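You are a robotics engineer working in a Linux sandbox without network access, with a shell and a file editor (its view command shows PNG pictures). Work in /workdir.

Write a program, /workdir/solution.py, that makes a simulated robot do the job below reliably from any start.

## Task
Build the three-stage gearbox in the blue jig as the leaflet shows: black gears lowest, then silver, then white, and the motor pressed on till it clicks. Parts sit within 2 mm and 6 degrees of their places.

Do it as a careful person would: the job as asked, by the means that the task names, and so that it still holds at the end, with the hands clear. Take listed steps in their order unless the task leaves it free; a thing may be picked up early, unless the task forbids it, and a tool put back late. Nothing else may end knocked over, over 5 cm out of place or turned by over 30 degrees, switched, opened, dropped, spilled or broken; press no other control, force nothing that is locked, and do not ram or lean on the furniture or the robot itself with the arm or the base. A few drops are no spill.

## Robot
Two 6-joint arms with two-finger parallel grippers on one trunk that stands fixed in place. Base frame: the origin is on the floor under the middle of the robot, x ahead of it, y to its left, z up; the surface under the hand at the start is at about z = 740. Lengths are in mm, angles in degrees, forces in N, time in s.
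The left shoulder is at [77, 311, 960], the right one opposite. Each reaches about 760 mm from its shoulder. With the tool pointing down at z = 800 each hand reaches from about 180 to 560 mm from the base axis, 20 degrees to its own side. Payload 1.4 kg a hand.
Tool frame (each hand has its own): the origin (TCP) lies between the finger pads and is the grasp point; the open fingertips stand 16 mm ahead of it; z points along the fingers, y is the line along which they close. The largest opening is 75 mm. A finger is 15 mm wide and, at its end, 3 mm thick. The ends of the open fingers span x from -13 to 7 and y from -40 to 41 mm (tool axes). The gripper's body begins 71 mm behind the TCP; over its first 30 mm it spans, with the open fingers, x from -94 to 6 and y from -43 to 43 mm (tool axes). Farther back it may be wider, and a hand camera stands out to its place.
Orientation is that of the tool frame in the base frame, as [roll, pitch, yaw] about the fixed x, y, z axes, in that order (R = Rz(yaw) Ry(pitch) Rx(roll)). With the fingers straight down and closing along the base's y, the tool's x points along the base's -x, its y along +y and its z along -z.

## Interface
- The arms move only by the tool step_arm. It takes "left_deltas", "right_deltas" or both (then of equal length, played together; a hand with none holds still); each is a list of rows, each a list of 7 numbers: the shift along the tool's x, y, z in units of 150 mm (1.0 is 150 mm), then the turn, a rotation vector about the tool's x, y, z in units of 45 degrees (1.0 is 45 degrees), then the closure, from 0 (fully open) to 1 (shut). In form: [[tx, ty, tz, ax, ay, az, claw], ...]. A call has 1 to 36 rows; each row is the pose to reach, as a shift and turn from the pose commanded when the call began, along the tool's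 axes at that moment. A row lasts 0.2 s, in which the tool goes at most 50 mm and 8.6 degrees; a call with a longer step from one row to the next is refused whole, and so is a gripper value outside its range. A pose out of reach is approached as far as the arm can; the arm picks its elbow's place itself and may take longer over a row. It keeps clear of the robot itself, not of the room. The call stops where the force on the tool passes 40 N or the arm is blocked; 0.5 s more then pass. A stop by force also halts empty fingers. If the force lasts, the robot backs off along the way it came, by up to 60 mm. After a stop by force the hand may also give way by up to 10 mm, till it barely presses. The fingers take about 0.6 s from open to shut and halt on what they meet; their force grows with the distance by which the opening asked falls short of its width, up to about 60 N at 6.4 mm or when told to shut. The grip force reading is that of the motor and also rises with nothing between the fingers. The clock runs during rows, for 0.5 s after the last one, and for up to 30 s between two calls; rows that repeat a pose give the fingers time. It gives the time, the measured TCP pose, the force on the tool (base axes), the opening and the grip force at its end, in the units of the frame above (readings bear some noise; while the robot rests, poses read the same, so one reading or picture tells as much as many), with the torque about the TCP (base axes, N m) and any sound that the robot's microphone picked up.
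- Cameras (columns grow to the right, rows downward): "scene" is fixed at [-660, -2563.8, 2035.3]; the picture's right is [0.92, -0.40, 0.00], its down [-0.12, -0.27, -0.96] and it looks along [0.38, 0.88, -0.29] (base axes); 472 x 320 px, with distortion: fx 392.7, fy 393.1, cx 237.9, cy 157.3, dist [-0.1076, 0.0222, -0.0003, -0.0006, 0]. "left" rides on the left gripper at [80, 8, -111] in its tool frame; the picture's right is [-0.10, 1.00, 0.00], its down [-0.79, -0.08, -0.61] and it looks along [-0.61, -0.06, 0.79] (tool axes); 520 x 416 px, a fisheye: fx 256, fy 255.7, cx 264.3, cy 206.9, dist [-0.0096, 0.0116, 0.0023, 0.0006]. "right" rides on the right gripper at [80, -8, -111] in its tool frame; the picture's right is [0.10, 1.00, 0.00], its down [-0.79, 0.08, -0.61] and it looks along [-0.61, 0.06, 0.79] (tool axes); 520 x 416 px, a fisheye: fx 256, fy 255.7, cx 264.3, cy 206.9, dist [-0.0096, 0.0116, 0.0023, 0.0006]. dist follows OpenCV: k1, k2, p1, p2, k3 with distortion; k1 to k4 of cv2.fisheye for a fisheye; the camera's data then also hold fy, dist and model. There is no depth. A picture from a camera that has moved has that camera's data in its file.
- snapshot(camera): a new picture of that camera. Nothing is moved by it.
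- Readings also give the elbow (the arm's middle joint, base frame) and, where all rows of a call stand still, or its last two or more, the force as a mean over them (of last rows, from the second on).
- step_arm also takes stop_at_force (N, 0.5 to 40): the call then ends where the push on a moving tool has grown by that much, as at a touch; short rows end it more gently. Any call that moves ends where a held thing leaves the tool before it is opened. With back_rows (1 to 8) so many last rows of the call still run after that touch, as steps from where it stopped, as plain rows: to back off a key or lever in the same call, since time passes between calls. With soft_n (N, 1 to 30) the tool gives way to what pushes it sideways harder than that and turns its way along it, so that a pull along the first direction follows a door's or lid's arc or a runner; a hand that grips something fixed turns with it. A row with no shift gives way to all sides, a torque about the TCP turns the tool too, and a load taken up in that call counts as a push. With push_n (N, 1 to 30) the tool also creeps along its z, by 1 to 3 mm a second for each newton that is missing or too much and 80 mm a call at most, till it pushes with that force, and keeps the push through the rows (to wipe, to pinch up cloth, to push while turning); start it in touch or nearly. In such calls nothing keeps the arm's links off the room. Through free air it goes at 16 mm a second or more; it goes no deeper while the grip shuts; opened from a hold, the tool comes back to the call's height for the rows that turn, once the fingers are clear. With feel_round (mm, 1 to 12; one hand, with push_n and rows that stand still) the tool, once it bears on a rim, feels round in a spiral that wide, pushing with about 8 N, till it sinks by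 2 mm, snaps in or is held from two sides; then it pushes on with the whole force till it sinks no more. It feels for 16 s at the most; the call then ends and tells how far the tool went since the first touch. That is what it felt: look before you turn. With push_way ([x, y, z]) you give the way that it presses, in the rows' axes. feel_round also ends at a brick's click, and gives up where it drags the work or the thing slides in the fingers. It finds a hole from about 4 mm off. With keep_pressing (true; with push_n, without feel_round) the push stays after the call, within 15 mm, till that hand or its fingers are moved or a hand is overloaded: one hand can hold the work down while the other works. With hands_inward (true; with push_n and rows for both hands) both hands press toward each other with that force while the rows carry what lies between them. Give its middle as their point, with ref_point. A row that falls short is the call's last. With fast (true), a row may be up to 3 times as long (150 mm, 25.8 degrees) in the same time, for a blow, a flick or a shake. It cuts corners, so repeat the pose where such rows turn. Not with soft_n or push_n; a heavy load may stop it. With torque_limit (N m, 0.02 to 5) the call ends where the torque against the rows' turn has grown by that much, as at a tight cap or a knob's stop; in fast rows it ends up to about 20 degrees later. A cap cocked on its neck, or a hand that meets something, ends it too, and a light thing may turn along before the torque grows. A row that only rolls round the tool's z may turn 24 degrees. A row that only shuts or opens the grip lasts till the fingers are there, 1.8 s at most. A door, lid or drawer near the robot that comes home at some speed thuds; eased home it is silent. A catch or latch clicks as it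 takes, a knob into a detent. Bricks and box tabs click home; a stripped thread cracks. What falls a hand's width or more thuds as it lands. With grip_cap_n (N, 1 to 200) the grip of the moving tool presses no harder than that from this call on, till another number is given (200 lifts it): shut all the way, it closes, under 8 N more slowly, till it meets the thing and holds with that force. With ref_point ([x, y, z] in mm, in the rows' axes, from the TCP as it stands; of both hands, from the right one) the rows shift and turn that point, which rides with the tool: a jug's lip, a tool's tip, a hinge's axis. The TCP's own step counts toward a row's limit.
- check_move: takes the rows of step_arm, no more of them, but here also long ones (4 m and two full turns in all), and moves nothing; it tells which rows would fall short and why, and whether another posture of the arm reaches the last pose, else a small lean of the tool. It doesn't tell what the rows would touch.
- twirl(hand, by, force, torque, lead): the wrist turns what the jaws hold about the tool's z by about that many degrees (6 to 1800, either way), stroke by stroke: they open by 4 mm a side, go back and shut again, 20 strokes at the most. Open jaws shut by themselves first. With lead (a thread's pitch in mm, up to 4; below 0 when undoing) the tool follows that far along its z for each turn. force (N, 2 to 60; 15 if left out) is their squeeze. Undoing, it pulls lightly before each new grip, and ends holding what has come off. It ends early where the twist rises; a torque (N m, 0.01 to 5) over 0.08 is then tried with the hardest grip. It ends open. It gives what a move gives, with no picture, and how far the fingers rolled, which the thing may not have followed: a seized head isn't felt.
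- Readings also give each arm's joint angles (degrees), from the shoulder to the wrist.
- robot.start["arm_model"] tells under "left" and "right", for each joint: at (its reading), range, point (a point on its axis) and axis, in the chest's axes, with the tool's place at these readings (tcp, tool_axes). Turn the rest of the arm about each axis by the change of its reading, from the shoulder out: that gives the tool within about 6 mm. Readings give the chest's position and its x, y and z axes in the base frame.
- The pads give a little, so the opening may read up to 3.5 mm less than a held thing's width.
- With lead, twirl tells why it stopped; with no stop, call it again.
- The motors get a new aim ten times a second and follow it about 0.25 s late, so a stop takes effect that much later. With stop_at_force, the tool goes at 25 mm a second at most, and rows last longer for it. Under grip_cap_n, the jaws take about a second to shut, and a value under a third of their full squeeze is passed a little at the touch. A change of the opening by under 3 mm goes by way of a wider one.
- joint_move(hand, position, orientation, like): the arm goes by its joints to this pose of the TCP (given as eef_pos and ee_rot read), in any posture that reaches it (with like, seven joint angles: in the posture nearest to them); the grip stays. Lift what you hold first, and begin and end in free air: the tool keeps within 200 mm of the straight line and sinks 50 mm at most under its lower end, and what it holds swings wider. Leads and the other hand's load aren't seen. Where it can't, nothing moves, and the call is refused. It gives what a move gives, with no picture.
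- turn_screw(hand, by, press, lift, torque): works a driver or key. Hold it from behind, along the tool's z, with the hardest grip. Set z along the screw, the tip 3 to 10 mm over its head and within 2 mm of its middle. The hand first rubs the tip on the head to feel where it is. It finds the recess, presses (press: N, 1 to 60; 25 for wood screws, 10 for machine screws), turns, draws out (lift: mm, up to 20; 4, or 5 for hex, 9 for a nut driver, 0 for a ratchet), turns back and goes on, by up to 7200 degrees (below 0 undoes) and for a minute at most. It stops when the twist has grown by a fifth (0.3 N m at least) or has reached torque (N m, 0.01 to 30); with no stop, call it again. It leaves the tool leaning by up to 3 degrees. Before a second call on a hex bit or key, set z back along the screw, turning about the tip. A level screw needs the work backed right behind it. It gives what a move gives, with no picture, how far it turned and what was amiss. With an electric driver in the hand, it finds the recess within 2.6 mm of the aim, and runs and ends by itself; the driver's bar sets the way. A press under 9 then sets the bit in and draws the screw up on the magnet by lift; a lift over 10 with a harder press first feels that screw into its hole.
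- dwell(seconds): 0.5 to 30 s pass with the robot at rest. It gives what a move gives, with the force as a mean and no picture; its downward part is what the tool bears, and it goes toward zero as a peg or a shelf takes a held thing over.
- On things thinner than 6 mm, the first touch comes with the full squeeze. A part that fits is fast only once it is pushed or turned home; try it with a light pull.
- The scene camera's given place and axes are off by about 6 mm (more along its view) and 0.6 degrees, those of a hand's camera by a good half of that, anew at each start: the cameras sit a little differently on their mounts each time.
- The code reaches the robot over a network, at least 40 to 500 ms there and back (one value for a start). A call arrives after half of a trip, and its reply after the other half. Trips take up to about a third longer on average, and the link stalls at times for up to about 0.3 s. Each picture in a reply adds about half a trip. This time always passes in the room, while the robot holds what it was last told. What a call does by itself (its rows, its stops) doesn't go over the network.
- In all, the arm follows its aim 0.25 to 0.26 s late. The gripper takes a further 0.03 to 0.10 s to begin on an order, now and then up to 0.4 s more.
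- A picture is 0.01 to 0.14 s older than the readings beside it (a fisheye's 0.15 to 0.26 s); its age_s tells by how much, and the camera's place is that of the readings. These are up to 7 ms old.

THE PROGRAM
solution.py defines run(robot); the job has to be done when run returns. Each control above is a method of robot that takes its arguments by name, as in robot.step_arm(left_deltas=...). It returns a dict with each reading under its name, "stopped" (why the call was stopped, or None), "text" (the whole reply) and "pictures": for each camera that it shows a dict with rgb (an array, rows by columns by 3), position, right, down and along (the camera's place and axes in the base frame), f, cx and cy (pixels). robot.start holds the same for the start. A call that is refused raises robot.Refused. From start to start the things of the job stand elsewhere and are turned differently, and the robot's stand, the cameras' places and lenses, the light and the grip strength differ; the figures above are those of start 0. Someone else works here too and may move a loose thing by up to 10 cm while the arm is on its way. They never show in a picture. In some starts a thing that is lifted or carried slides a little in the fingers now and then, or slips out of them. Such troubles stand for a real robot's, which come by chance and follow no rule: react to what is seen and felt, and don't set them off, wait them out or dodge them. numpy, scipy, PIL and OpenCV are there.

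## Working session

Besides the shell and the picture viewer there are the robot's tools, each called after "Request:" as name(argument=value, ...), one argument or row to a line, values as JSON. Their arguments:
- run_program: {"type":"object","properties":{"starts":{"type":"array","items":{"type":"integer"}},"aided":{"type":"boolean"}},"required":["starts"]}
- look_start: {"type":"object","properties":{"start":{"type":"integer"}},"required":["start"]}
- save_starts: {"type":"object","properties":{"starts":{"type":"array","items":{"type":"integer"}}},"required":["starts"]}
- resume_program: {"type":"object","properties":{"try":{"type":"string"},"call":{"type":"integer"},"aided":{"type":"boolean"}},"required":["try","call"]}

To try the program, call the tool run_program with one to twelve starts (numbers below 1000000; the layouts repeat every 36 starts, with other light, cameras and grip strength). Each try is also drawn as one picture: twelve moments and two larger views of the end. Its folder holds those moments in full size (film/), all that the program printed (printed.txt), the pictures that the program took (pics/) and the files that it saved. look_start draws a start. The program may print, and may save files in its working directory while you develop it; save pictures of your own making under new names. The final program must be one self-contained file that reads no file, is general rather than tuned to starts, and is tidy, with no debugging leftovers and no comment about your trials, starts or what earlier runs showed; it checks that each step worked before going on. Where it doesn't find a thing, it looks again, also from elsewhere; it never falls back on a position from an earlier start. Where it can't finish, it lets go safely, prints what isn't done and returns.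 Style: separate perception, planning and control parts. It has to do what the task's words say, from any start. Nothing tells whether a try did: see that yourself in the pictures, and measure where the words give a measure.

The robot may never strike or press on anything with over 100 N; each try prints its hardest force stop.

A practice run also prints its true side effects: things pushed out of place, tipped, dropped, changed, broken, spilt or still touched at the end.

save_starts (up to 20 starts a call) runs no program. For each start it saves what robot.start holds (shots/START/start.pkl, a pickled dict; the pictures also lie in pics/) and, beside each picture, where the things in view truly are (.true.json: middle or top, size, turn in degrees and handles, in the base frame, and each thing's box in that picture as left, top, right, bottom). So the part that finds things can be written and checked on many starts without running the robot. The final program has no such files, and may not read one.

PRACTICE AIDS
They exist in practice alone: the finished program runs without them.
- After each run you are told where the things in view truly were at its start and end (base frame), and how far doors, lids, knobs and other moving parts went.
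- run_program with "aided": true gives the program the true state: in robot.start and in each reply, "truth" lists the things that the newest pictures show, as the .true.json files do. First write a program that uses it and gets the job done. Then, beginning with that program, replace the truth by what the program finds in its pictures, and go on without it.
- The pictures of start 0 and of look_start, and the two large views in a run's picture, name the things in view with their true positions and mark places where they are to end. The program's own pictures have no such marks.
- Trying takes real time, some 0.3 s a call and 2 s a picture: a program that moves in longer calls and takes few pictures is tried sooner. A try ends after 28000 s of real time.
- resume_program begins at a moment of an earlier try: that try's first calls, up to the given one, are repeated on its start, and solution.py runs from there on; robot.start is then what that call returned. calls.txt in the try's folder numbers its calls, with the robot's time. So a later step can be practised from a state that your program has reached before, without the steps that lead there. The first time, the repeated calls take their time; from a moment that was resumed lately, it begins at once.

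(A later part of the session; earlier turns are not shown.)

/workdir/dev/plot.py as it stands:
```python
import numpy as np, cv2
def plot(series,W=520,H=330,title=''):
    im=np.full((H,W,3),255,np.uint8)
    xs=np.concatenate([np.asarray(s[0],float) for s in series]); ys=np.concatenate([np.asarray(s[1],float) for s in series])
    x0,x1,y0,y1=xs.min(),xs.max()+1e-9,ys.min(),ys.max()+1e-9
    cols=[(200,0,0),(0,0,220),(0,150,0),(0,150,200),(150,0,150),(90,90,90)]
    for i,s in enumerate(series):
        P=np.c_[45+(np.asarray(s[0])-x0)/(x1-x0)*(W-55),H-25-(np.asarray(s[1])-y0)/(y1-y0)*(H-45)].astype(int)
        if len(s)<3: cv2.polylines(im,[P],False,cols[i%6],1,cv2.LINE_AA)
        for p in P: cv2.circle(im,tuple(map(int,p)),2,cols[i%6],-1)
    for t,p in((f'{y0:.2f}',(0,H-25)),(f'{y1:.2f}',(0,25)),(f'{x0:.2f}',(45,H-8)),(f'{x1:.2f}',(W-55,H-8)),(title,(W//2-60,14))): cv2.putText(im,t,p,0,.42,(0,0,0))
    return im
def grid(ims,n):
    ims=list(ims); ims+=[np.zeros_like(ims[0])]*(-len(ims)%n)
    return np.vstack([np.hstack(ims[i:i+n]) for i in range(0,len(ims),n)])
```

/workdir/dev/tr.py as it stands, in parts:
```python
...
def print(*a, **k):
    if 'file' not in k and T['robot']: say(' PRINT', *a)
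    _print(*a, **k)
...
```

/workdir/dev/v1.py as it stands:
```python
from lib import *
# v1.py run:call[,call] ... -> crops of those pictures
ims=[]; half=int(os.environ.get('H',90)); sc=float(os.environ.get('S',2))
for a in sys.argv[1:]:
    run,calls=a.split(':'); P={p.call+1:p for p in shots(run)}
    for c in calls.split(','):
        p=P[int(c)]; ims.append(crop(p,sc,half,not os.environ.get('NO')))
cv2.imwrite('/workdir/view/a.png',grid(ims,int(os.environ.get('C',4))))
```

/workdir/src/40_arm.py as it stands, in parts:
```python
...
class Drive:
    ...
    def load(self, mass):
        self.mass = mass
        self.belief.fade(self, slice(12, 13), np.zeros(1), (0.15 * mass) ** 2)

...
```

```bash
cd /workdir && sed -n 349,386p runs/031_start77/trace.txt | cut -c1-200; cd dev; H=200 S=1 NO=1 C=3 python3 v1.py 031_start77:426,429,457,460,474; python3 - <<'E'
import pickle,numpy as np
st,log,notes=pickle.load(open('/workdir/runs/031_start77/rec.pkl','rb'))
for i in list(range(428,453))+list(range(460,470)):
    c,a,r=log[i][:3]
    if c=='step_arm' and isinstance(r,dict): print(i+1,len(list(a.values())[0]),np.round(r['right_eef_pos']),np.round(r['right_force']),r['right_gripper_width'],np.round(r['right_joint angles'])[[1,3,4]], 'OOR' if 'out of reach' in r['text'] else '')
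E
```

```text
 423   plan planet 0.29 [ 770.3 -328.1  740. ] yaw 0.0 tilt 0.0 right pitch 57 cost 104.3  RAKE
 426      see inspect planet 0.81/0  [ 769.5 -324.9  740. ] yaw 0.0 tilt 0.0 TRUE si [775.0, -329.0] z740 yaw -119 tilt 0
 426   plan planet 0.18 [ 769.5 -324.9  740. ] yaw 0.0 tilt 0.0 right pitch 51 cost 33.3 RELAY [380.  80. 740.] yaw 50.0 tilt 0.0 
 428      settle 1.48 in 0 [ 1.87  1.06  3.65  0.06 -0.34  0.1 ] [ 1.87  1.06  3.65  0.06 -0.34  0.1 ]
 431      see pick planet 0.97/8  [ 772.4 -326.6  739.9] yaw 0.0 tilt 0.0 TRUE si [775.0, -329.0] z740 yaw -119 tilt 0
 433      settle 0.77 in 1 [-14.81  -0.09 -29.48   0.25   4.64   0.05] [-1.94 -0.18 -6.59  0.6   1.37 -0.41]
 434     dip 20.6 -> 18.4 [ 763.67 -326.87  753.02] lack 0.07
 435     dip 7.0 -> 14.9 [ 759.65 -325.96  738.14] lack 0.07
 436     dip 7.0 -> -5.2 [ 766.27 -326.63  743.35] lack 0.07
 436     floor -10.7
 441      settle 0.80 in 4 [ -67.36    3.55 -111.41    0.75   15.4    -0.06] [ 0.59  0.51  0.42  0.83  1.12 -1.12]
 442     dip 7.6 -> 5.7  lack 0.19
 447      settle 1.09 in 4 [ -59.74    4.25 -102.49    0.82   13.96    0.33] [ 2.08 -0.11  8.4  -0.32  1.15  0.44]
 448     dip -0.5 -> -2.3  lack 0.34
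 449     grip 8.5 -> 9.4 [ 768.54 -327.19  757.09]
 450     grip 29.0 -> 29.5 [ 772.57 -327.49  763.32]
 450  PRINT The silver planet 3 is tried again: the fingers did not close on it.
 450  RECOVER {'regrip': True} False
 451     grip 29.0 -> 29.5 [ 773.71 -327.18  763.62]
 452   STOP [-3.6  95.89 -7.49 33.36 -4.62 -1.13]  | 
 452  PRINT The silver planet 3 is tried again: a move fell short.
 452  RECOVER {'regrip': True} False
 453     grip 29.0 -> 29.5 [ 773.86 -327.18  763.92]
 457   plan planet 0.24 [ 780.4 -327.9  740. ] yaw 0.0 tilt 0.0 right pitch 57 cost 106.0  RAKE
 460      see inspect planet 0.82/2  [ 777.2 -329.1  740. ] yaw 0.1 tilt 0.0 TRUE si [776.0, -329.0] z740 yaw -120 tilt 0
 460   plan planet 0.25 [ 777.2 -329.1  740. ] yaw 0.1 tilt 0.0 right pitch 57 cost 105.2  RAKE
 462     grip 0.0 -> 0.0 [ 784.9  -333.87  841.87]
 467      settle 5.58 in 4 [-13.21   1.02 -41.6   -0.19   1.89  -0.18] [-10.55   0.95 -34.1    0.64   1.27  -1.07]
 468     dip 51.8 -> 26.3 [ 782.25 -332.94  778.9 ] lack 0.34
 471     grip 75.0 -> 74.3 [ 783.29 -333.46  839.76]
 474   plan planet 0.13 [ 779.8 -329.1  740. ] yaw 0.0 tilt 0.0 right pitch 57 cost 105.8  RAKE
 477      see inspect planet 0.76/1  [ 776.5 -326.9  740. ] yaw 0.1 tilt 0.0 TRUE si [776.0, -329.0] z740 yaw -120 tilt 0
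 477   plan planet 0.23 [ 776.5 -326.9  740. ] yaw 0.1 tilt 0.0 right pitch 57 cost 105.1  RAKE
 479     grip 0.0 -> 0.0 [ 792.53 -333.8   855.11]
 484      settle 8.64 in 4 [-16.82   2.78 -34.57  -0.05   2.82  -0.19] [-13.03   1.7  -31.55  -0.46   2.04  -1.53]
 485     dip 49.1 -> 24.6 [ 785.39 -331.54  777.87] lack 0.34
 488     grip 75.0 -> 74.8 [ 789.66 -333.    837.82]
 491   plan planet 0.26 [ 777.6 -328.8  740. ] yaw 0.0 tilt 0.0 right pitch 57 cost 105.2  RAKE
432 13 [ 779. -332.  808.] [-6.  1. -3.] 28.7 [84. 24. 12.] 
433 12 [ 770. -332.  785.] [-14.   1.   3.] 28.7 [86. 24. 14.] 
434 7 [ 765. -333.  766.] [-5. -0.  1.] 28.7 [88. 22. 15.] 
435 7 [ 761. -332.  751.] [-30.   2.   5.] 28.7 [90. 20. 16.] 
436 7 [ 768. -332.  757.] [-2.  0.  3.] 28.7 [93. 16. 16.] 
437 24 [ 799. -334.  895.] [-7. -0.  0.] 28.7 [90.  0. 19.] 
438 32 [ 760. -333.  777.] [-8.  0. -1.] 28.7 [96.  2. 28.] 
439 9 [ 771. -332.  776.] [6. 0. 0.] 28.7 [97.  3. 23.] 
440 3 [ 771. -332.  772.] [-1.  1. -2.] 28.7 [96.  6. 21.] 
441 3 [ 769. -333.  775.] [-6.  0.  1.] 28.7 [94. 10. 21.] 
442 7 [ 771. -333.  769.] [-3.  1. -2.] 28.7 [94. 11. 18.] 
443 23 [ 798. -334.  885.] [ 8. -0.  2.] 28.7 [90.  2. 19.] 
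444 30 [ 758. -330.  768.] [-14.   1.  -2.] 28.7 [97.  2. 27.] 
445 10 [ 771. -333.  773.] [ 7. -2. -0.] 28.7 [96.  6. 21.] 
446 3 [ 767. -332.  770.] [-10.   1.  -0.] 28.7 [97.  4. 24.] 
447 3 [ 768. -332.  767.] [-9. -0. -1.] 28.7 [97.  5. 22.] 
448 7 [ 770. -332.  769.] [9. 0. 0.] 28.7 [96.  7. 21.] 
449 2 [ 774. -333.  776.] [-10.   1.  -0.] 9.4 [96.  5. 20.] 
450 2 [ 775. -332.  776.] [ 6. -0.  1.] 29.5 [96.  6. 20.] 
451 2 [ 775. -332.  776.] [ 6. -0.  1.] 29.5 [96.  6. 20.] 
452 10 [ 775. -332.  776.] [ 6. -0.  2.] 29.5 [96.  6. 20.] OOR
453 2 [ 775. -332.  776.] [ 4.  1. -0.] 29.5 [96.  6. 20.] 
461 8 [ 784. -340.  857.] [-2.  1. -0.] 29.5 [92.  1. 26.] 
462 2 [ 784. -340.  856.] [-3.  0.  1.] 0.0 [92.  1. 26.] 
463 18 [ 789. -340.  828.] [-5.  0.  1.] 0.0 [96.  0. 20.] 
464 16 [ 789. -338.  831.] [-4.  0. -0.] 0.0 [96.  1. 20.] 
465 16 [ 789. -340.  829.] [-3.  1.  1.] 0.0 [96.  1. 20.] 
466 15 [ 787. -339.  821.] [-3.  1.  0.] 0.0 [96.  1. 20.] 
467 13 [ 787. -339.  820.] [-2.  1.  0.] 0.0 [97.  1. 20.] 
468 7 [ 781. -339.  793.] [-4.  1.  0.] 0.0 [99.  1. 20.] 
469 24 [ 784. -340.  808.] [-8.  1. -3.] 0.0 [97.  1. 21.] 
470 13 [ 782. -339.  854.] [-6.  1. -4.] 0.0 [92.  1. 26.] Traceback (most recent call last):
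  File "/workdir/dev/v1.py", line 7, in <module>
    p=P[int(c)]; ims.append(crop(p,sc,half,not os.environ.get('NO')))
      ~^^^^^^^^
KeyError: 429
```

View /workdir/view/a.png

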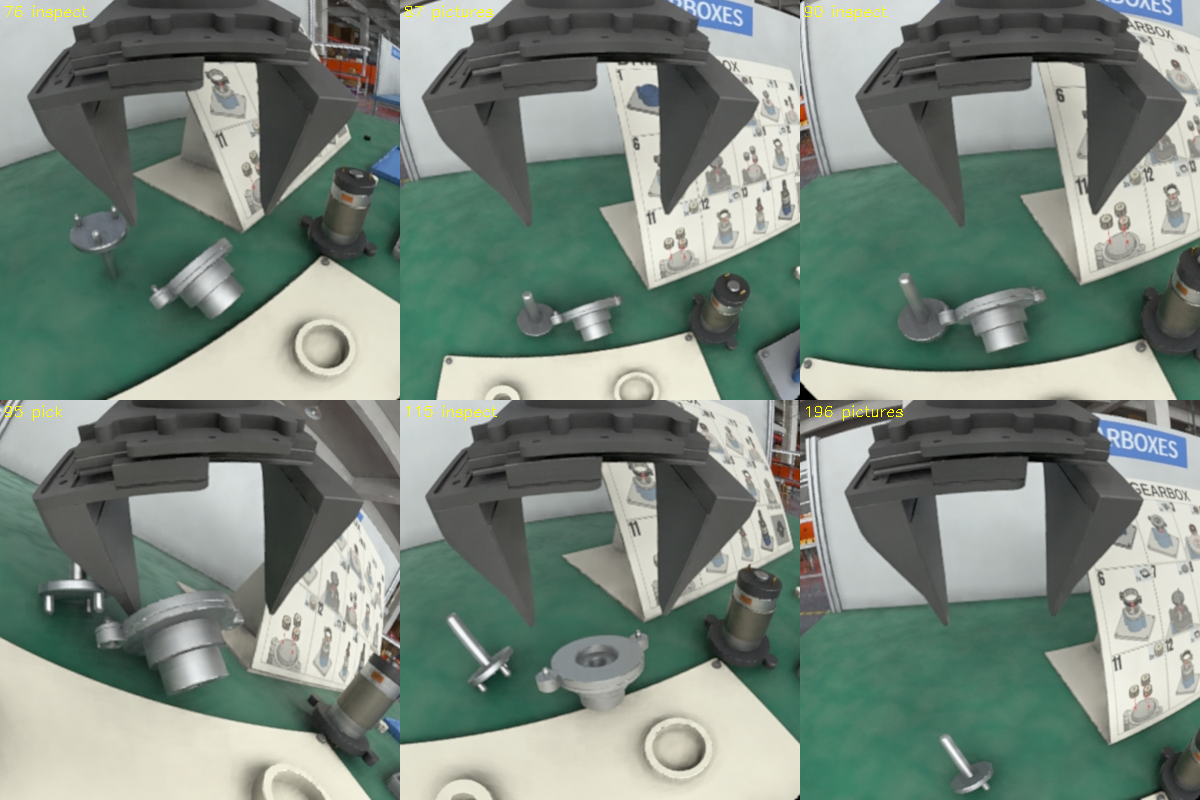

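```bash
cd /workdir && grep -n "== STEP\|PRINT\|RECOVER\|SURVEY\|plan \|GONE\|HEARD\|STOP\|SEAT" runs/031_start83/trace.txt | cut -c1-190 | sed -n '/STEP 7/,/STEP 8/p;/STEP 11/,/STEP 13/p' | head -90
```

```text
205: 323 == STEP 7 black ring clock 632 cpu 30 []
206: 323   plan black ring -1.54 [ 295.8 -255.9  740. ] yaw 150.0 tilt 0.0 right pitch 8 cost 1.2  
208: 335   GONE black ring [ 295.81 -255.88  751.4 ] TRUE bl [291.0, -255.0] z740 yaw 146 tilt 0
209: 335  SURVEY
210: 373   plan black ring -1.34 [ 267.4 -254.4  740. ] yaw 135.0 tilt 0.0 right pitch 8 cost 1.2  
212: 386   GONE black ring [ 267.42 -254.43  751.4 ] TRUE bl [291.0, -255.0] z740 yaw 146 tilt 0
213: 386  SURVEY
214: 424   plan black ring -1.58 [ 291.7 -253.6  740. ] yaw 150.0 tilt 0.0 right pitch 8 cost 1.2  
216: 428  PRINT The black ring is tried again: it could not be taken.
217: 428  RECOVER {'regrip': False} False
219: 433   plan black ring -1.17 [ 295.3 -256.2  740. ] yaw 150.0 tilt 0.0 right pitch 8 cost 1.2  
221: 436   plan black ring -1.21 [ 292.6 -256.2  740.6] yaw -33.6 tilt 1.5 right pitch 9 cost 1.2  
247: 461    SEAT black ring 0.79/0.8 [ 0.24 -0.39 -0.73 -1.27 -1.21 -1.2 ] [ 426.2 -101.8  795.9] yaw 90.1 tilt 0.1 TRUE bl [425.0, -101.0] z796 yaw 89 tilt 0
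248: 461 == STEP 8 carrier for the silver stage clock 922 cpu 59 []
347: 549 == STEP 11 silver planet 3 clock 1087 cpu 67 []
348: 549   plan planet 0.53 [ 373.2 -253.5  744. ] yaw -0.0 tilt 0.0 right pitch 8 cost 0.5  
350: 552   plan planet 0.36 [ 376.8 -252.5  741.9] yaw -0.0 tilt 0.0 right pitch 15 cost 1.6  
360: 563  PRINT The silver planet 3 is tried again: the fingers do not get down to the floor.
361: 563  RECOVER {'regrip': True} False
363: 568   plan planet 0.12 [ 379.  -252.4  740. ] yaw 0.0 tilt 0.0 right pitch 29 cost 5.3  
365: 571   plan planet 0.20 [ 377.2 -252.5  745.4] yaw 0.0 tilt 0.0 right pitch 15 cost 0.7  
367: 574   plan planet 0.28 [ 376.2 -252.5  741.9] yaw 0.0 tilt 0.2 right pitch 15 cost 1.2  
377: 585  PRINT The silver planet 3 is tried again: the fingers do not get down to the floor.
378: 585  RECOVER {'regrip': True} False
380: 590   plan planet 0.20 [ 379.2 -252.1  740. ] yaw 0.0 tilt 0.0 right pitch 29 cost 7.4  
382: 593   plan planet 0.23 [ 376.9 -252.2  745.2] yaw -0.0 tilt 0.0 right pitch 15 cost 0.7  
384: 596   plan planet 0.23 [ 377.  -252.9  740.9] yaw -0.0 tilt 0.1 right pitch 22 cost 2.3  
395: 609  PRINT The silver planet 3 is tried again: the fingers did not close on it.
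396: 609  RECOVER {'regrip': True} False
398: 614   plan planet 0.22 [ 378.6 -252.7  740. ] yaw 0.0 tilt 0.0 right pitch 29 cost 10.9  
400: 617   plan planet 0.24 [ 377.6 -252.4  744.1] yaw 0.0 tilt 0.1 right pitch 15 cost 1.0  
402: 620   plan planet 0.25 [ 375.2 -253.4  744. ] yaw -0.0 tilt 0.0 right pitch 15 cost 0.7  
423: 639  PRINT The silver planet 3 is tried again: the fingers do not get down beside it.
424: 639  RECOVER {'regrip': True} False
426: 644   plan planet 0.14 [ 380.  -253.2  740. ] yaw 0.0 tilt 0.0 right pitch 29 cost 17.9  
428: 647   plan planet 0.21 [ 377.9 -253.2  741.6] yaw -0.0 tilt 0.1 right pitch 22 cost 2.4  
430: 650   plan planet 0.39 [ 377.5 -253.1  741.6] yaw 0.0 tilt 0.1 right pitch 22 cost 2.2  
508: 723    SEAT planet 0.67/6.7 [3.49 2.19 5.27 3.74 2.73 0.11] [ 414.9 -116.4  819.6] yaw -122.7 tilt 0.2 TRUE si [422.0, -110.0] z819 yaw -72 tilt 0
515: 726    SEAT planet 0.63/9.3 [7.5  2.1  6.32 1.05 1.39 0.05] [ 415.1 -116.4  819.5] yaw -123.1 tilt 0.2 TRUE si [422.0, -110.0] z819 yaw -72 tilt 0
522: 729    SEAT planet 0.70/9.5 [ 4.91  5.66  9.71  0.24 -2.26  0.01] [ 415.1 -116.5  819.6] yaw -123.2 tilt 0.2 TRUE si [422.0, -110.0] z819 yaw -72 tilt 0
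523: 729  PRINT The silver planet 3 has not gone home.
524: 729   plan planet 0.39 [ 420.1 -110.8  829.3] yaw -123.1 tilt 2.5 left pitch 30 cost 3.5  
526: 734   plan planet 0.39 [ 422.8 -110.4  825.4] yaw -123.1 tilt 4.1 left pitch 24 cost 4.0  
528: 737   plan planet 0.39 [ 422.1 -111.1  821.7] yaw -123.1 tilt 4.1 left pitch 37 cost 20.4  
561: 768    SEAT planet 0.78/0.3 [-0.45  0.84  0.79  2.07  1.82 -0.02] [ 418.  -116.2  819.2] yaw -119.2 tilt 0.3 TRUE si [418.0, -115.0] z819 yaw -99 tilt 0
562: 768 == STEP 12 silver ring clock 1432 cpu 83 []
563: 768   plan silver ring 0.26 [ 358.4 -529.8  740. ] yaw 120.0 tilt 0.0 right pitch 8 cost 0.8  
565: 772   plan silver ring 0.19 [ 361.6 -527.2  740.7] yaw 121.1 tilt 0.3 right pitch 8 cost 0.8  
572: 780   STOP [-27.11  26.52  76.55  68.93   4.78  27.2 ] 
575: 780  PRINT The silver ring is tried again: stopped in row 10 (right hand): the held thing left the tool; the commanded pose is now the measured one.
576: 780  RECOVER {'regrip': False} True
579: 786   plan silver ring 0.20 [ 361. -544.  740.] yaw 120.0 tilt 0.0 right pitch 8 cost 0.8  
581: 789   plan silver ring 0.08 [ 360.1 -544.5  740.5] yaw 125.0 tilt 0.3 right pitch 8 cost 0.7  
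609: 819    SEAT silver ring 0.75/0.5 [-0.8  -0.61  0.97 -1.36  0.73 -0.07] [ 426.3 -102.1  814. ] yaw 89.5 tilt 0.4 TRUE si [424.0, -101.0] z814 yaw 89 tilt 0
610: 819 == STEP 13 carrier for the white stage clock 1608 cpu 89 []
```

```bash
cd /workdir && sed -n '/STEP 17/,$p' runs/031_start83/trace.txt | grep -v "settle\|see .* jig" | cut -c1-170 | head -120
```

```text
 957 == STEP 17 white ring clock 1865 cpu 100 []
 957   plan white ring 1.25 [ 324.8 -399.2  740. ] yaw 0.0 tilt 0.0 right pitch 8 cost 0.2  
 960      see inspect white ring 0.92/0  [ 327.6 -398.2  741.5] yaw 6.1 tilt 0.1 TRUE wh [325.0, -398.0] z740 yaw 6 tilt 0
 960   plan white ring 1.30 [ 327.6 -398.2  741.5] yaw 6.1 tilt 0.1 right pitch 8 cost 0.2  
 963      see pick white ring 0.87/4  [ 327.8 -397.9  741.5] yaw 6.3 tilt 0.3 TRUE wh [325.0, -398.0] z740 yaw 6 tilt 0
 965     dip 9.2 -> 11.0  lack 0.06
 966     grip 51.5 -> 56.2 [ 326.57 -397.48  760.81]
 966     take white ring tips 2.9
 970      see insert silver ring 0.77/2 
 970      see insert carrier 0.61/0  [ 425.3 -102.4  819.6] yaw -4.9 tilt 0.0 TRUE pl [424.0, -101.0] z820 yaw 27 tilt 0
 970      held white ring 0.76/1 0.76  [-0.1 -0.1  0.2 -0.5 -0.1 -0.7] [ 424.6 -100.8  855.9] yaw 89.1 tilt 0.5 TRUE wh [423.0, -99.0] z855 yaw 90 tilt 0
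 970    hover 14.5 [0. 0.] q [ 31.  35.  67.  68.  -1. -18.]
 973      see hover silver ring 0.76/2 
 973      see hover carrier 0.51/2  [ 425.3 -102.4  819.5] yaw -5.2 tilt 0.0 TRUE pl [424.0, -101.0] z820 yaw 27 tilt 0
 973      held white ring 0.79/0 0.79  [-0.  -0.   0.1 -0.1  0.  -0.1] [ 427.5 -101.8  849.1] yaw 89.2 tilt 0.3 TRUE wh [426.0, -100.0] z847 yaw 90 tilt 1
 978     dip 10.6 -> 9.4 [  0.59   0.61 -10.68   0.71  -0.34   0.15] lack 0.06
 978    hover 5.5 [0. 0.] q [ 31.  37.  69.  66.  -2. -18.]
 983     dip 10.2 -> 9.1 [ 0.99  0.69 -1.59  0.92 -1.08  0.12] lack 0.06
 984     grip 66.0 -> 66.7 [ 424.86 -103.58  850.03]
 987      see has_gone_home silver ring 0.80/5 
 987      see has_gone_home carrier 0.46/4  [ 425.3 -102.4  819.6] yaw -5.7 tilt 0.0 TRUE pl [424.0, -101.0] z820 yaw 27 tilt 0
 987    SEAT white ring 0.80/0.7 [-0.94 -0.45  1.41 -0.86  0.42  0.12] [ 425.9 -102.3  829.2] yaw 89.4 tilt 0.5 TRUE wh [424.0, -101.0] z829 yaw 90 tilt 0
 987 == STEP 18 motor clock 1922 cpu 103 []
 987   plan motor -0.55 [ 545.3 -144.9  740. ] yaw 135.0 tilt 0.0 right pitch 15 cost 0.6  
 990      see inspect motor 0.69/0  [ 543.  -146.7  741.6] yaw 126.6 tilt 0.2 TRUE ge [544.0, -146.0] z740 yaw 128 tilt 0
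 990   plan motor -0.67 [ 543.  -146.7  741.6] yaw 126.6 tilt 0.2 right pitch 8 cost 0.5  
 993      see pick motor 0.53/2  [ 543.2 -146.9  741.6] yaw 126.6 tilt 0.4 TRUE ge [544.0, -146.0] z740 yaw 128 tilt 0
 999     dip 9.5 -> 6.2  lack 0.14
1000     grip 31.5 -> 37.3 [ 544.13 -146.98  789.55]
1000     take motor tips 31.4
1004      see insert white ring 0.90/12 
1004      see insert carrier 0.00/inf BAD [ 425.3 -102.4  819.5] yaw -5.7 tilt 0.0 TRUE pl [424.0, -101.0] z820 yaw 27 tilt 0
1004      held motor 0.50/2 0.53  [-0.6 -0.1 -0.6 -0.1  1.3 -1.5] [ 426.1 -102.8  857.2] yaw 87.7 tilt 2.0 TRUE ge [428.0, -101.0] z856 yaw 91 tilt 1
1004    hover 7 [0. 0.] q [29. 35. 61. 76.  4. 21.]
1010      see hover white ring 0.92/5 
1010      see hover carrier 0.00/inf BAD [ 425.3 -102.4  819.5] yaw -5.7 tilt 0.0 TRUE pl [424.0, -101.0] z820 yaw 27 tilt 0
1010      held motor 0.44/0 0.46  [0. 0. 0. 0. 0. 0.] [ 424.3 -103.5  845. ] yaw 89.9 tilt 0.9 TRUE ge [426.0, -102.0] z844 yaw 93 tilt 1
1017     dip 8.2 -> 3.7 [ 0.67  0.59 -6.56  0.07 -0.67 -0.15] lack 0.14
1019     press 5 [ 0.43  0.3  -6.55  0.11 -0.62 -0.17] False
1020    hover 7 [0. 0.] q [29. 34. 64. 72.  4. 19.]
1023      see hover white ring 0.91/3 
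1023      see hover carrier 0.00/inf BAD [ 425.3 -102.4  819.5] yaw -5.7 tilt 0.0 TRUE pl [425.0, -101.0] z820 yaw 27 tilt 0
1023      held motor 0.54/1 0.56  [ 0.1 -0.  -0.3 -0.1  0.3 -0.3] [ 426.6 -101.2  846. ] yaw 89.7 tilt 1.4 TRUE ge [428.0, -100.0] z845 yaw 93 tilt 0
1028     dip 9.2 -> 5.2 [-0.28 -0.26 -6.05  0.44 -1.63 -0.13] lack 0.14
1030     press 5 [-0.19  0.07 -6.12  0.49 -1.67 -0.07] False
1031    hover 7 [-1.41 -0.76] q [29. 35. 62. 73.  4. 18.]
1036      see hover white ring 0.87/4 
1036      see hover carrier 0.00/inf BAD [ 425.3 -102.4  819.5] yaw -5.7 tilt 0.0 TRUE pl [425.0, -101.0] z820 yaw 27 tilt 0
1036      held motor 0.49/0 0.49  [ 0.1  0.  -0.1  0.  -0.  -0. ] [ 425.  -102.6  847.9] yaw 90.1 tilt 2.3 TRUE ge [427.0, -101.0] z846 yaw 93 tilt 1
1043     dip 10.7 -> 7.1 [ 1.45  1.05 -5.68  1.27 -2.49 -0.05] lack 0.14
1045     press 5 [ 1.4   1.14 -5.96  1.33 -2.46 -0.05] False
1046    hover 7 [1.41 0.76] q [29. 36. 61. 75.  4. 19.]
1051      see hover white ring 0.85/6 
1051      see hover carrier 0.00/inf BAD [ 425.3 -102.4  819.6] yaw -5.7 tilt 0.0 TRUE pl [425.0, -101.0] z820 yaw 27 tilt 0
1051      held motor 0.49/1 0.49  [ 0.1  0.   0.1  0.1 -0.4 -0. ] [ 428.9 -100.1  847.8] yaw 90.0 tilt 1.8 TRUE ge [431.0, -98.0] z846 yaw 93 tilt 1
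1058     dip 10.8 -> 3.9 [-2.1  -0.82 -9.02  1.23 -1.67 -0.06] lack 0.14
1060     press 5 [-0.79 -0.62 -6.01  1.45 -2.22 -0.11] False
1061    hover 7 [-0.76  1.41] q [29. 37. 59. 76.  4. 18.]
1066      see hover white ring 0.91/5 
1066      see hover carrier 0.00/inf BAD [ 425.3 -102.4  819.6] yaw -5.7 tilt 0.0 TRUE pl [426.0, -101.0] z820 yaw 27 tilt 0
1066      held motor 0.49/2 0.54  [ 0.   0.  -0.3 -0.1  0.5 -0.1] [ 425.  -100.2  844. ] yaw 89.9 tilt 4.2 TRUE ge [428.0, -98.0] z841 yaw 93 tilt 3
1071     dip 6.9 -> 3.6 [ 0.43 -1.41 -5.43  1.75 -3.8  -0.1 ] lack 0.14
1073     press 5 [ 0.3  -1.48 -5.42  1.81 -3.74 -0.11] False
1074    hover 7 [ 0.76 -1.41] q [29. 38. 57. 78.  4. 19.]
1079      see hover white ring 0.85/6 
1079      see hover carrier 0.00/inf BAD [ 425.3 -102.4  819.6] yaw -5.7 tilt 0.0 TRUE pl [426.0, -101.0] z820 yaw 27 tilt 0
1079      held motor 0.51/0 0.48  [ 0.  -0.  -0.2 -0.   0.1  0. ] [ 427.  -102.6  847.7] yaw 90.3 tilt 4.5 TRUE ge [430.0, -100.0] z844 yaw 93 tilt 3
1081     dip 10.6 -> 8.0 [-0.03  1.57 -4.85  2.94 -4.3  -0.19] lack 0.14
1083     press 5 [-0.26  1.54 -4.81  2.95 -4.3  -0.12] False
1085     press 6 [-0.22  1.18 -4.84  3.03 -4.25 -0.21] False
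1087     press 12 [-0.26  1.14 -4.67  3.04 -4.26 -0.21] False
1089     press 20 [-0.27  1.08 -4.1   3.53 -4.23 -0.38] False
1089  PRINT The motor is tried again: it does not click.
1089  RECOVER {'regrip': False} True
1090     grip 31.5 -> 36.9 [-0.27  1.08 -4.1   3.53 -4.23 -0.38]
1094      see insert white ring 0.84/11 
1094      see insert carrier 0.00/inf BAD [ 425.3 -102.4  819.5] yaw -5.7 tilt 0.0 TRUE pl [426.0, -101.0] z820 yaw 27 tilt 0
1094      held motor 0.49/1 0.50  [ 0.   0.   0.1  0.  -0.2 -0.1] [426.5 -99.7 860.6] yaw 90.4 tilt 0.3 TRUE ge [427.0, -98.0] z859 yaw 93 tilt 1
1094    hover 7 [0. 0.] q [29. 33. 62. 73.  4. 19.]
1099      see hover white ring 0.90/6 
1099      see hover carrier 0.00/inf BAD [ 425.3 -102.4  819.5] yaw -5.7 tilt 0.0 TRUE pl [426.0, -101.0] z820 yaw 27 tilt 0
1099      held motor 0.45/1 0.48  [0. 0. 0. 0. 0. 0.] [ 427.7 -101.5  847.6] yaw 90.6 tilt 0.4 TRUE ge [428.0, -100.0] z846 yaw 93 tilt 2
1101     dip 10.5 -> 6.8 [ 0.78  0.4  -5.64  0.92 -0.12  0.3 ] lack 0.14
1103     press 5 [ 0.59  0.27 -5.68  0.99 -0.11  0.32] False
1104    hover 7 [0. 0.] q [29. 34. 64. 72.  5. 19.]
1109      see hover white ring 0.89/3 
1109      see hover carrier 0.00/inf BAD [ 425.3 -102.4  819.5] yaw -5.7 tilt 0.0 TRUE pl [426.0, -101.0] z820 yaw 27 tilt 0
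1109      held motor 0.49/1 0.47  [-0.  -0.  -0.4 -0.1  0.4 -0. ] [ 425.1 -102.4  845.1] yaw 90.2 tilt 1.8 TRUE ge [427.0, -100.0] z843 yaw 93 tilt 1
1115     dip 7.6 -> 4.5 [ 0.14  0.19 -5.17  1.53 -1.11 -0.08] lack 0.14
1117     press 5 [-0.16  0.48 -5.19  1.56 -1.08 -0.05] False
1118    hover 7 [-1.4  -0.77] q [29. 35. 62. 73.  5. 19.]
1122      see hover white ring 0.92/7 
1122      see hover carrier 0.00/inf BAD [ 425.3 -102.4  819.5] yaw -5.7 tilt 0.0 TRUE pl [426.0, -101.0] z820 yaw 27 tilt 0
1122      held motor 0.53/1 0.52  [ 0.1  0.  -0.1 -0.  -0.  -0.1] [ 425.9 -102.1  847.9] yaw 90.7 tilt 2.2 TRUE ge [428.0, -100.0] z846 yaw 93 tilt 1
1123     dip 10.5 -> 7.1 [ 1.33  0.62 -5.45  1.93 -1.95 -0.44] lack 0.14
1125     press 5 [ 0.99  0.55 -5.37  1.94 -1.96 -0.43] False
1126    hover 7 [1.4  0.77] q [29. 36. 61. 75.  5. 18.]
1131      see hover white ring 0.81/4 
1131      see hover carrier 0.00/inf BAD [ 425.3 -102.4  819.5] yaw -5.7 tilt 0.0 TRUE pl [426.0, -101.0] z820 yaw 27 tilt 0
1131      held motor 0.50/3 0.56  [ 0.2  0.  -0.1  0.  -0.  -0. ] [ 428.7 -100.8  846.1] yaw 90.1 tilt 2.4 TRUE ge [430.0, -98.0] z844 yaw 93 tilt 2
1138     dip 9.3 -> 6.3 [ 0.06  0.74 -5.12  2.51 -2.17 -0.1 ] lack 0.14
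1140     press 5 [-0.3   0.67 -4.97  2.52 -2.15 -0.13] False
1141    hover 7 [-0.77  1.4 ] q [29. 37. 60. 76.  5. 18.]
1146      see hover white ring 0.82/7 
1146      see hover carrier 0.00/inf BAD [ 425.3 -102.4  819.5] yaw -5.7 tilt 0.0 TRUE pl [426.0, -101.0] z820 yaw 27 tilt 0
1146      held motor 0.46/2 0.51 SLID [-0.3 -0.1 -0.3 -0.1  0.3 -1. ] [ 426.2 -100.   846.1] yaw 89.4 tilt 3.6 TRUE ge [429.0, -97.0] z843 yaw 93 tilt 2
1153     dip 9.0 -> 5.9 [ 0.92 -1.37 -5.29  2.18 -3.2   0.12] lack 0.14
1155     press 5 [ 0.78 -1.35 -5.21  2.26 -3.17  0.12] False
1156    hover 7 [ 0.77 -1.4 ] q [29. 38. 58. 77.  4. 18.]
1161      see hover white ring 0.85/9 
1161      see hover carrier 0.00/inf BAD [ 425.3 -102.4  819.5] yaw -5.7 tilt 0.0 TRUE pl [426.0, -101.0] z820 yaw 27 tilt 0
1161      held motor 0.52/1 0.53  [ 0.2  0.1 -0.3 -0.   0.   0. ] [ 427.1 -102.4  846. ] yaw 90.5 tilt 4.3 TRUE ge [430.0, -99.0] z842 yaw 94 tilt 3
1166     dip 8.8 -> 6.0 [ 0.05  1.62 -4.95  3.3  -3.46 -0.17] lack 0.14
1168     press 5 [-0.17  2.04 -4.93  3.33 -3.48 -0.09] False
1168  PRINT The motor is tried again: it does not go in.
1168  RECOVER {'regrip': True} True
1169     grip 31.5 -> 36.9 [-0.09  2.01 -5.67  3.3  -3.39 -0.1 ]
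1173      held motor 0.24/7 0.28  [0. 0. 0. 0. 0. 0.] [ 340.9 -399.2  764.3] yaw 60.2 tilt 0.1 TRUE ge [341.0, -401.0] z753 yaw 61 tilt 5
1179     dip 13.9 -> 0.8 [ 84.96 297.51  87.24   0.29   0.24  30.09] lack 0.14
1180     grip 52.0 -> 52.2 [ 341.11 -399.72  796.23]
```

```bash
cd /workdir && for s in 88 90 73 94 74; do echo $s; sed -n '/STEP 18/,$p' runs/031_start$s/trace.txt | grep "inspect\|pick\|held\|dip\|press\|take" | cut -c1-150; grep "SEAT white ring" runs/031_start$s/trace.txt | cut -c60-150; done; cd dev; H=130 S=2.2 C=3 python3 v1.py 031_start83:990,993,1004,1010,1023,1036
```

```text
88
 662      see inspect motor 0.67/3  [316.3 248.4 742.3] yaw 0.6 tilt 0.6 
 665      see pick motor 0.60/2  [316.7 248.2 742.4] yaw 0.6 tilt 0.6 
 667     dip 8.7 -> 11.1  lack -0.03
 668     take motor tips 25.5
 672      held motor 0.69/5 0.69  [-0.1 -0.2 -0.5  0.3  1.   0.6] [477.3  48.6 865.7] yaw 90.4 tilt 1.0 
 677      held motor 0.66/2 0.65 SLID [-0.5  0.5 -0.3 -0.   0.1  2.2] [474.2  47.9 843.6] yaw 91.6 tilt 1.1 
 682     dip 6.6 -> 4.0 [ 0.82 -0.19 -4.6   0.48 -0.87  0.05] lack -0.03
 684     press 6 [-0.24 -0.   -0.97  0.33 -0.89  0.09] True
0.32  0.4 ] [474.9  47.5 829.2] yaw 89.5 tilt 0.4 
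90
 784      see inspect motor 0.63/0  [627.  247.6 749.2] yaw 91.0 tilt 1.3 TRUE ge [623.0, 246.0] z746 yaw -88 tilt 0
 788      see pick motor 0.64/5  [627.1 246.8 748.7] yaw 91.0 tilt 0.9 TRUE ge [623.0, 246.0] z746 yaw -88 tilt 0
 791     dip 9.8 -> 12.2  lack 0.36
 792     take motor tips 25.5
 796      held motor 0.75/2 0.74  [ 0.7 -0.1 -0.2  0.2  0.2 -0.1] [ 517.6 -106.8  859.4] yaw 89.1 tilt 1.7 TRUE ge [519.0, -106.0] z857 yaw -90 tilt 2
 802      held motor 0.78/0 0.78  [ 0.1 -0.  -0.   0.1  0.   0.1] [526.1 -99.  843.3] yaw 90.9 tilt 0.2 TRUE ge [526.0, -98.0] z843 yaw -88 tilt 0
 809     dip 6.5 -> 1.7 [-0.55 -0.76 -6.81 -0.42  0.14 -0.15] lack 0.36
 811     press 5 [-0.63  0.08 -2.46 -0.55  0.05 -0.2 ] False
 813     press 6 [-0.75 -0.11 -1.33 -0.56 -0.05 -0.19] True
0.29  0.86] [ 525.2 -101.9  829.7] yaw 89.9 tilt 0.4 TRUE wh [525.0, -101.0] z829 yaw 91 ti
73
 653      see inspect motor 0.78/0  [347.8 209.6 749.6] yaw 110.1 tilt 0.9 TRUE ge [342.0, 212.0] z746 yaw -70 tilt 0
 656      see pick motor 0.71/6  [347.5 210.3 749.6] yaw 110.4 tilt 0.7 TRUE ge [342.0, 212.0] z746 yaw -70 tilt 0
 657     dip 7.5 -> 5.5  lack 0.18
 658     take motor tips 30.0
 662      held motor 0.76/3 0.77  [ 0.3  0.3 -0.6 -0.2  0.9 -0.4] [ 425.1 -151.1  859.4] yaw 89.1 tilt 1.3 TRUE ge [424.0, -150.0] z858 yaw -91 tilt 1
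 665      held motor 0.74/0 0.75  [ 0.   0.1 -0.1  0.   0.1  0. ] [ 425.4 -150.4  845.6] yaw 90.0 tilt 0.2 TRUE ge [424.0, -149.0] z844 yaw -90 tilt 1
 666     dip 8.0 -> 7.7 [ 0.33 -0.23 -2.27  0.26 -0.59 -0.2 ] lack 0.18
 668     press 6 [-0.07 -0.65 -0.87  0.31 -0.64 -0.22] True
0.03  0.44] [ 425.7 -150.5  829.7] yaw 89.5 tilt 0.1 TRUE wh [424.0, -150.0] z829 yaw 90 ti
94
 671      see inspect motor 0.71/1  [321.2 207.9 742.6] yaw 5.2 tilt 0.4 TRUE ge [322.0, 208.0] z740 yaw 5 tilt 0
 674      see pick motor 0.63/1  [321.5 207.9 742.5] yaw 5.1 tilt 0.4 TRUE ge [322.0, 208.0] z740 yaw 5 tilt 0
 676     dip 8.6 -> 11.5  lack 0.05
 677     take motor tips 25.3
 681      held motor 0.64/3 0.63  [ 0.3 -1.1 -0.3  0.1  0.4 -0.9] [475.8  50.7 861.7] yaw 89.4 tilt 0.8 TRUE ge [475.0, 51.0] z860 yaw -89 tilt 1
 684      held motor 0.66/2 0.65  [ 0.  -0.2 -0.2  0.5  0.3  0.3] [476.4  49.5 844.1] yaw 90.6 tilt 0.9 TRUE ge [475.0, 50.0] z843 yaw -88 tilt 0
 691     dip 7.1 -> 4.7 [-0.03 -1.34 -4.29 -0.47 -1.15 -0.24] lack 0.05
 693     press 6 [-0.64 -1.33 -1.06 -0.68 -1.16 -0.26] True
0.2  -0.3 ] [475.9  48.4 829.2] yaw 90.2 tilt 0.2 TRUE wh [474.0, 49.0] z829 yaw 90 tilt 0
74
 671      see inspect motor 0.66/0  [532.  259.5 748.3] yaw 125.1 tilt 22.4 TRUE ge [542.0, 264.0] z735 yaw 126 tilt 22
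 674      see pick motor 0.65/4  [531.4 259.1 748.6] yaw 125.0 tilt 22.4 TRUE ge [542.0, 264.0] z735 yaw 126 tilt 22
 676     dip 10.6 -> 10.1  lack 0.17
 677     take motor tips 26.9
 682      held motor 0.68/4 0.67  [ 0.3  0.2 -0.1  0.6 -0.1  0.3] [ 469.8 -103.9  858.8] yaw 89.9 tilt 1.3 TRUE ge [467.0, -103.0] z859 yaw 90 tilt 1
 685      held motor 0.65/0 0.64  [ 0.   0.  -0.   0.1 -0.1 -0.1] [ 475.2 -100.5  841.1] yaw 89.7 tilt 0.5 TRUE ge [473.0, -99.0] z841 yaw 90 tilt 0
 688     dip 8.1 -> 3.4 [ 0.05  0.1  -6.62 -0.01  0.05 -0.08] lack 0.17
 690     press 5 [-0.12  0.58 -1.18 -0.16 -0.12 -0.04] True
 692     press 6 [-0.51 -0.14  0.   -0.28 -0.15 -0.16] True
0.16  0.34] [ 476.  -101.2  829.3] yaw 90.0 tilt 0.5 TRUE wh [474.0, -100.0] z829 yaw -89 t
```

View /workdir/view/a.png

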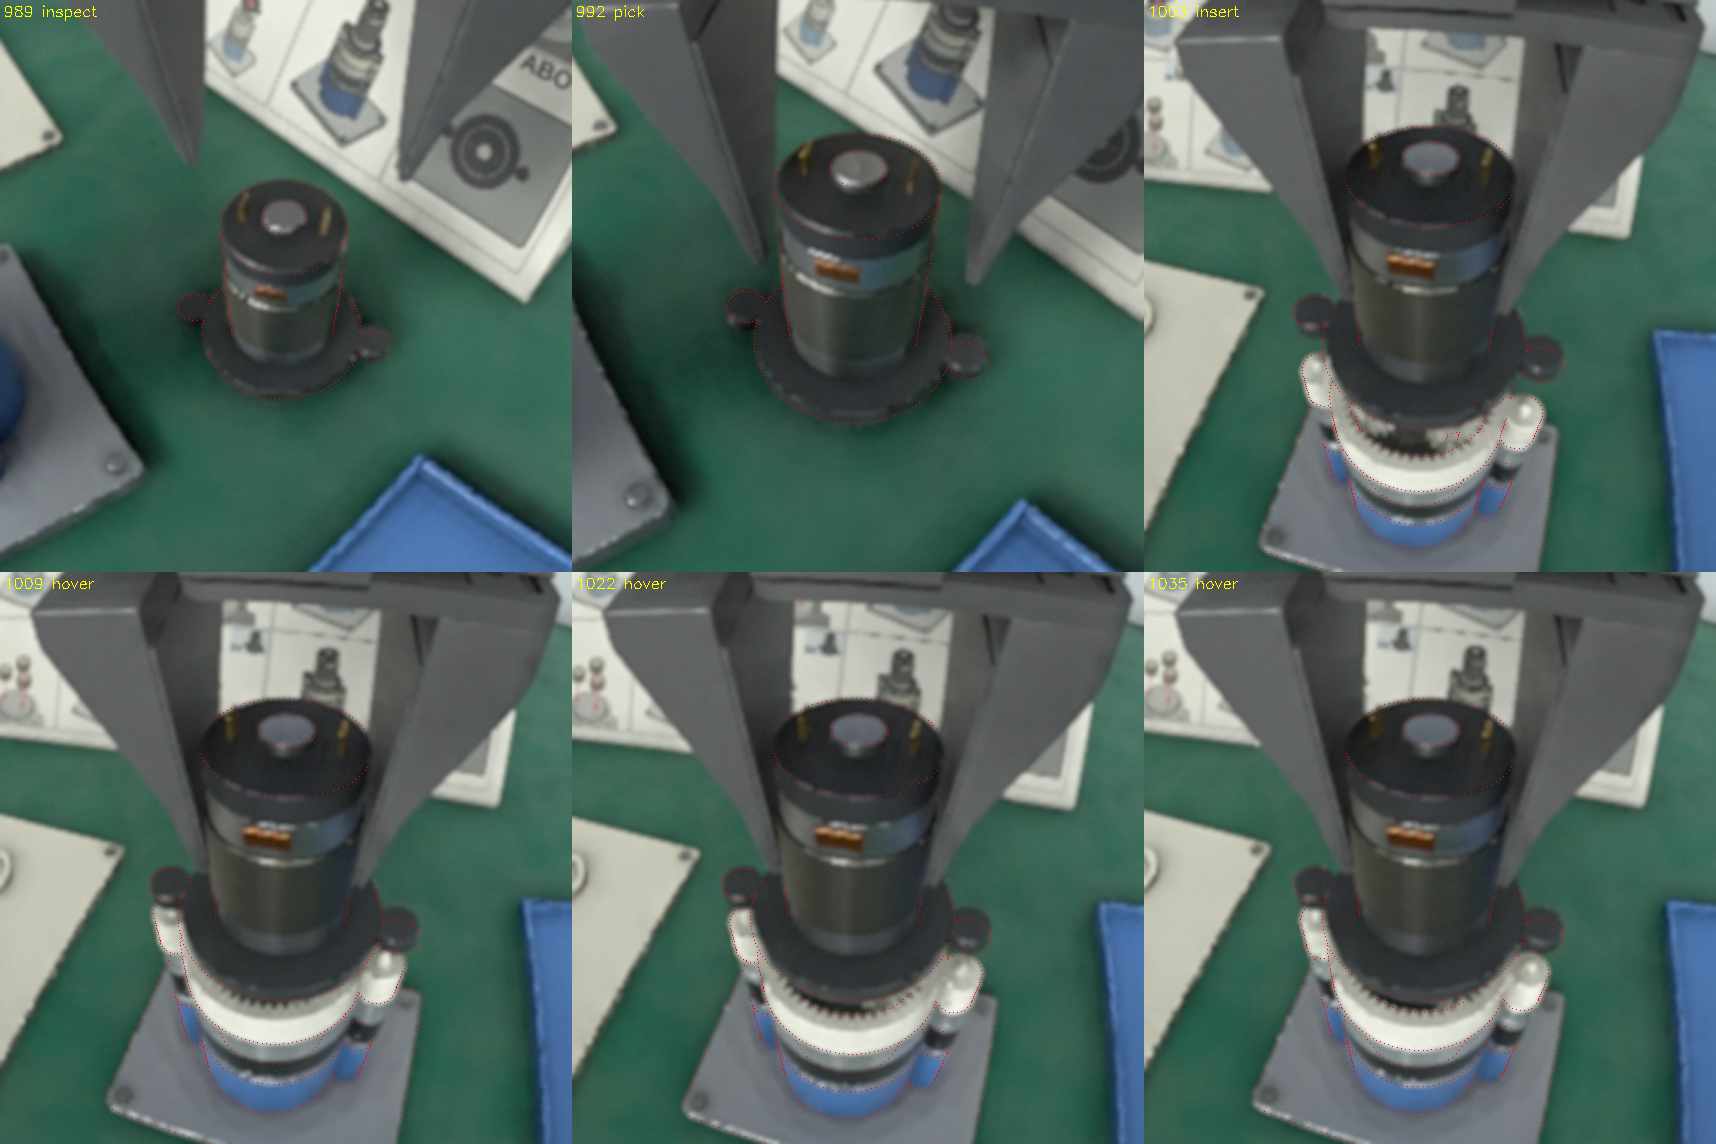

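```bash
cd /workdir/dev && cat lib.py | head -60; H=75 S=4 C=3 python3 v1.py 031_start90:788,796,802 031_start73:656,662,665
```

```text
import os; os.environ['OMP_NUM_THREADS']=os.environ['OPENBLAS_NUM_THREADS']='1'
import sys,glob,pickle,time,json; sys.path.insert(0,'/workdir/dev')
for _f in sorted(glob.glob('/workdir/src/*.py')): exec(compile(open(_f).read(),_f,'exec'))
from plot import grid,plot
np.set_printoptions(precision=2,suppress=True,linewidth=200)
def mkpic(data,sen,play,opening):
    p=Picture(data,sen,opening); p.q=data['q']; p.play=play; p.place(); return p
def load(run,start=None):
    st,log,notes=pickle.load(open(f'/workdir/runs/{run}/rec.pkl','rb'))
    st0=load_start(start) if start else st; arms={n:Arm(FakeStart(st0),n,Belief()) for n in('right','left')}; last=dict(left=st,right=st)
    for l in log:
        if isinstance(l[2],dict):
            for n in arms:
                if n+'_eef_pos' in l[2]: last[n]=l[2]
            for n,p in (l[2].get('pictures') or {}).items():
                p['rgb']=cv2.imdecode(p['rgb'],1)
                if n in arms: arms[n].read(last[n]); p['q']=arms[n].q
    return st,log,notes
def bgr(p,gamma=.75): return np.ascontiguousarray((255*(np.asarray(p)[...,::-1]/255.)**gamma).astype(np.uint8))
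class FakeStart:
    def __init__(s,st): s.start=st
def setup(run):
    st,log,notes=load(run); B=Belief(); arms={n:Arm(FakeStart(st),n,B) for n in('right','left')}
    pics=[]
    for n in notes:
        rep=log[n[2]][2]; p=mkpic(rep['pictures'][n[1]],arms[n[1]].sensor,n[3],n[4]); p.tag=n[0]; p.name=n[1]; p.truth=rep.get('truth'); pics.append(p)
    return B,arms,pics
def draw(p,things,sc=3,half=75,gamma=.75,text='',others=None,c=None):
    uv=np.vstack([visible_edges(p,t,[o for o in (others or things) if o is not t])[0] for t in things])
    if c is None: c=p.project(apply(things[0].pose,things[0].kind.shape.middle))
    c=np.clip(np.array(c).astype(int),half,[520-half,416-half]); x0,y0=c-half
    im=cv2.resize(bgr(p.rgb[y0:y0+2*half,x0:x0+2*half],gamma),None,fx=sc,fy=sc,interpolation=cv2.INTER_CUBIC)
    for u in ((uv-[x0,y0]+.5)*sc-.5): cv2.circle(im,(int(round(u[0])),int(round(u[1]))),1 if sc>2.5 else 0,(0,0,255),-1)
    im=np.ascontiguousarray(im[::-1,::-1]); cv2.putText(im,text,(3,16),0,.5,(0,255,255),1); return im
RUNS=['011_start0','011_start1','011_start5']+[f'012_start{s}' for s in(2,3,4,7,10,14,16,17,18,20,22)]
def ready(run):
    B,arms,pics=setup(run); vals,J=pickle.load(open('/workdir/dev/calibs.pkl','rb'))[run]
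    for n,a in arms.items(): a.sensor.values[:]=vals[n]
    for p in pics: p.place()
    return B,arms,pics,J
def truths(pics):
    th={}
    for p in pics:
        for t in p.truth or []: th[(t['name'],tuple(t['centre']))]=t
    return list(th.values())
def orthoT(pics,T,x0,x1,y0,y1,res,pw=8):
    X,Y=np.meshgrid(np.arange(x0,x1,res),np.arange(y1,y0,-res)); P=apply(T,np.dstack([X,Y,0*X]).reshape(-1,3)); acc=np.zeros((len(P),3)); W=np.zeros(len(P))
    for p in pics:
        d=length(P-p.eye); w=p.shows(P,4)*((p.eye[2]-P[:,2])/d**2*300)**pw
        im=cv2.remap(p.rgb,p.project(P).reshape(*X.shape,2).astype(np.float32),None,cv2.INTER_CUBIC).reshape(-1,3); acc+=im*w[:,None]; W+=w
    return np.clip(acc/(W[:,None]+1e-30),0,255).reshape(*X.shape,3)
KN={'gear cover':COVER,'ball bearing':BEARING,'output spindle':SPINDLE,'planet carrier':CARRIER,'geared motor':MOTOR,'gear tray':TRAY,'leaflet':LEAFLET,**{k.name+" gear":k for k in RINGS},**{c+" planet gear":PLANET for c in PLANET_SHADES}}
def truth_thing(t):
    k=KN[t['name']]; return Thing(k,shift(*t['centre'][:2],t['foot_top_z'][0])@turn('z',t['yaw']+(90 if k in(SPINDLE,CARRIER,LEAFLET) else 0)))
def rows_for(B,p,t): return B.rows((t,np.eye(6)),(p.sensor,-p.sensor.camera_jacobian(p,t.pose[:3,3])))
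KINDS={**{k.name:k for k in [JIG,KIT_PLATE,TRAY,LEAFLET,*PARTS]},**{c+' planet':PLANET for c in PLANET_SHADES}}
def shots(run,start=None):
    st,log,notes=load(run,start); st0=load_start(start) if start else st; B=Belief(); arms={n:Arm(FakeStart(st0),n,B) for n in('right','left')}; out=[]
    import copy
    for n in notes:
```

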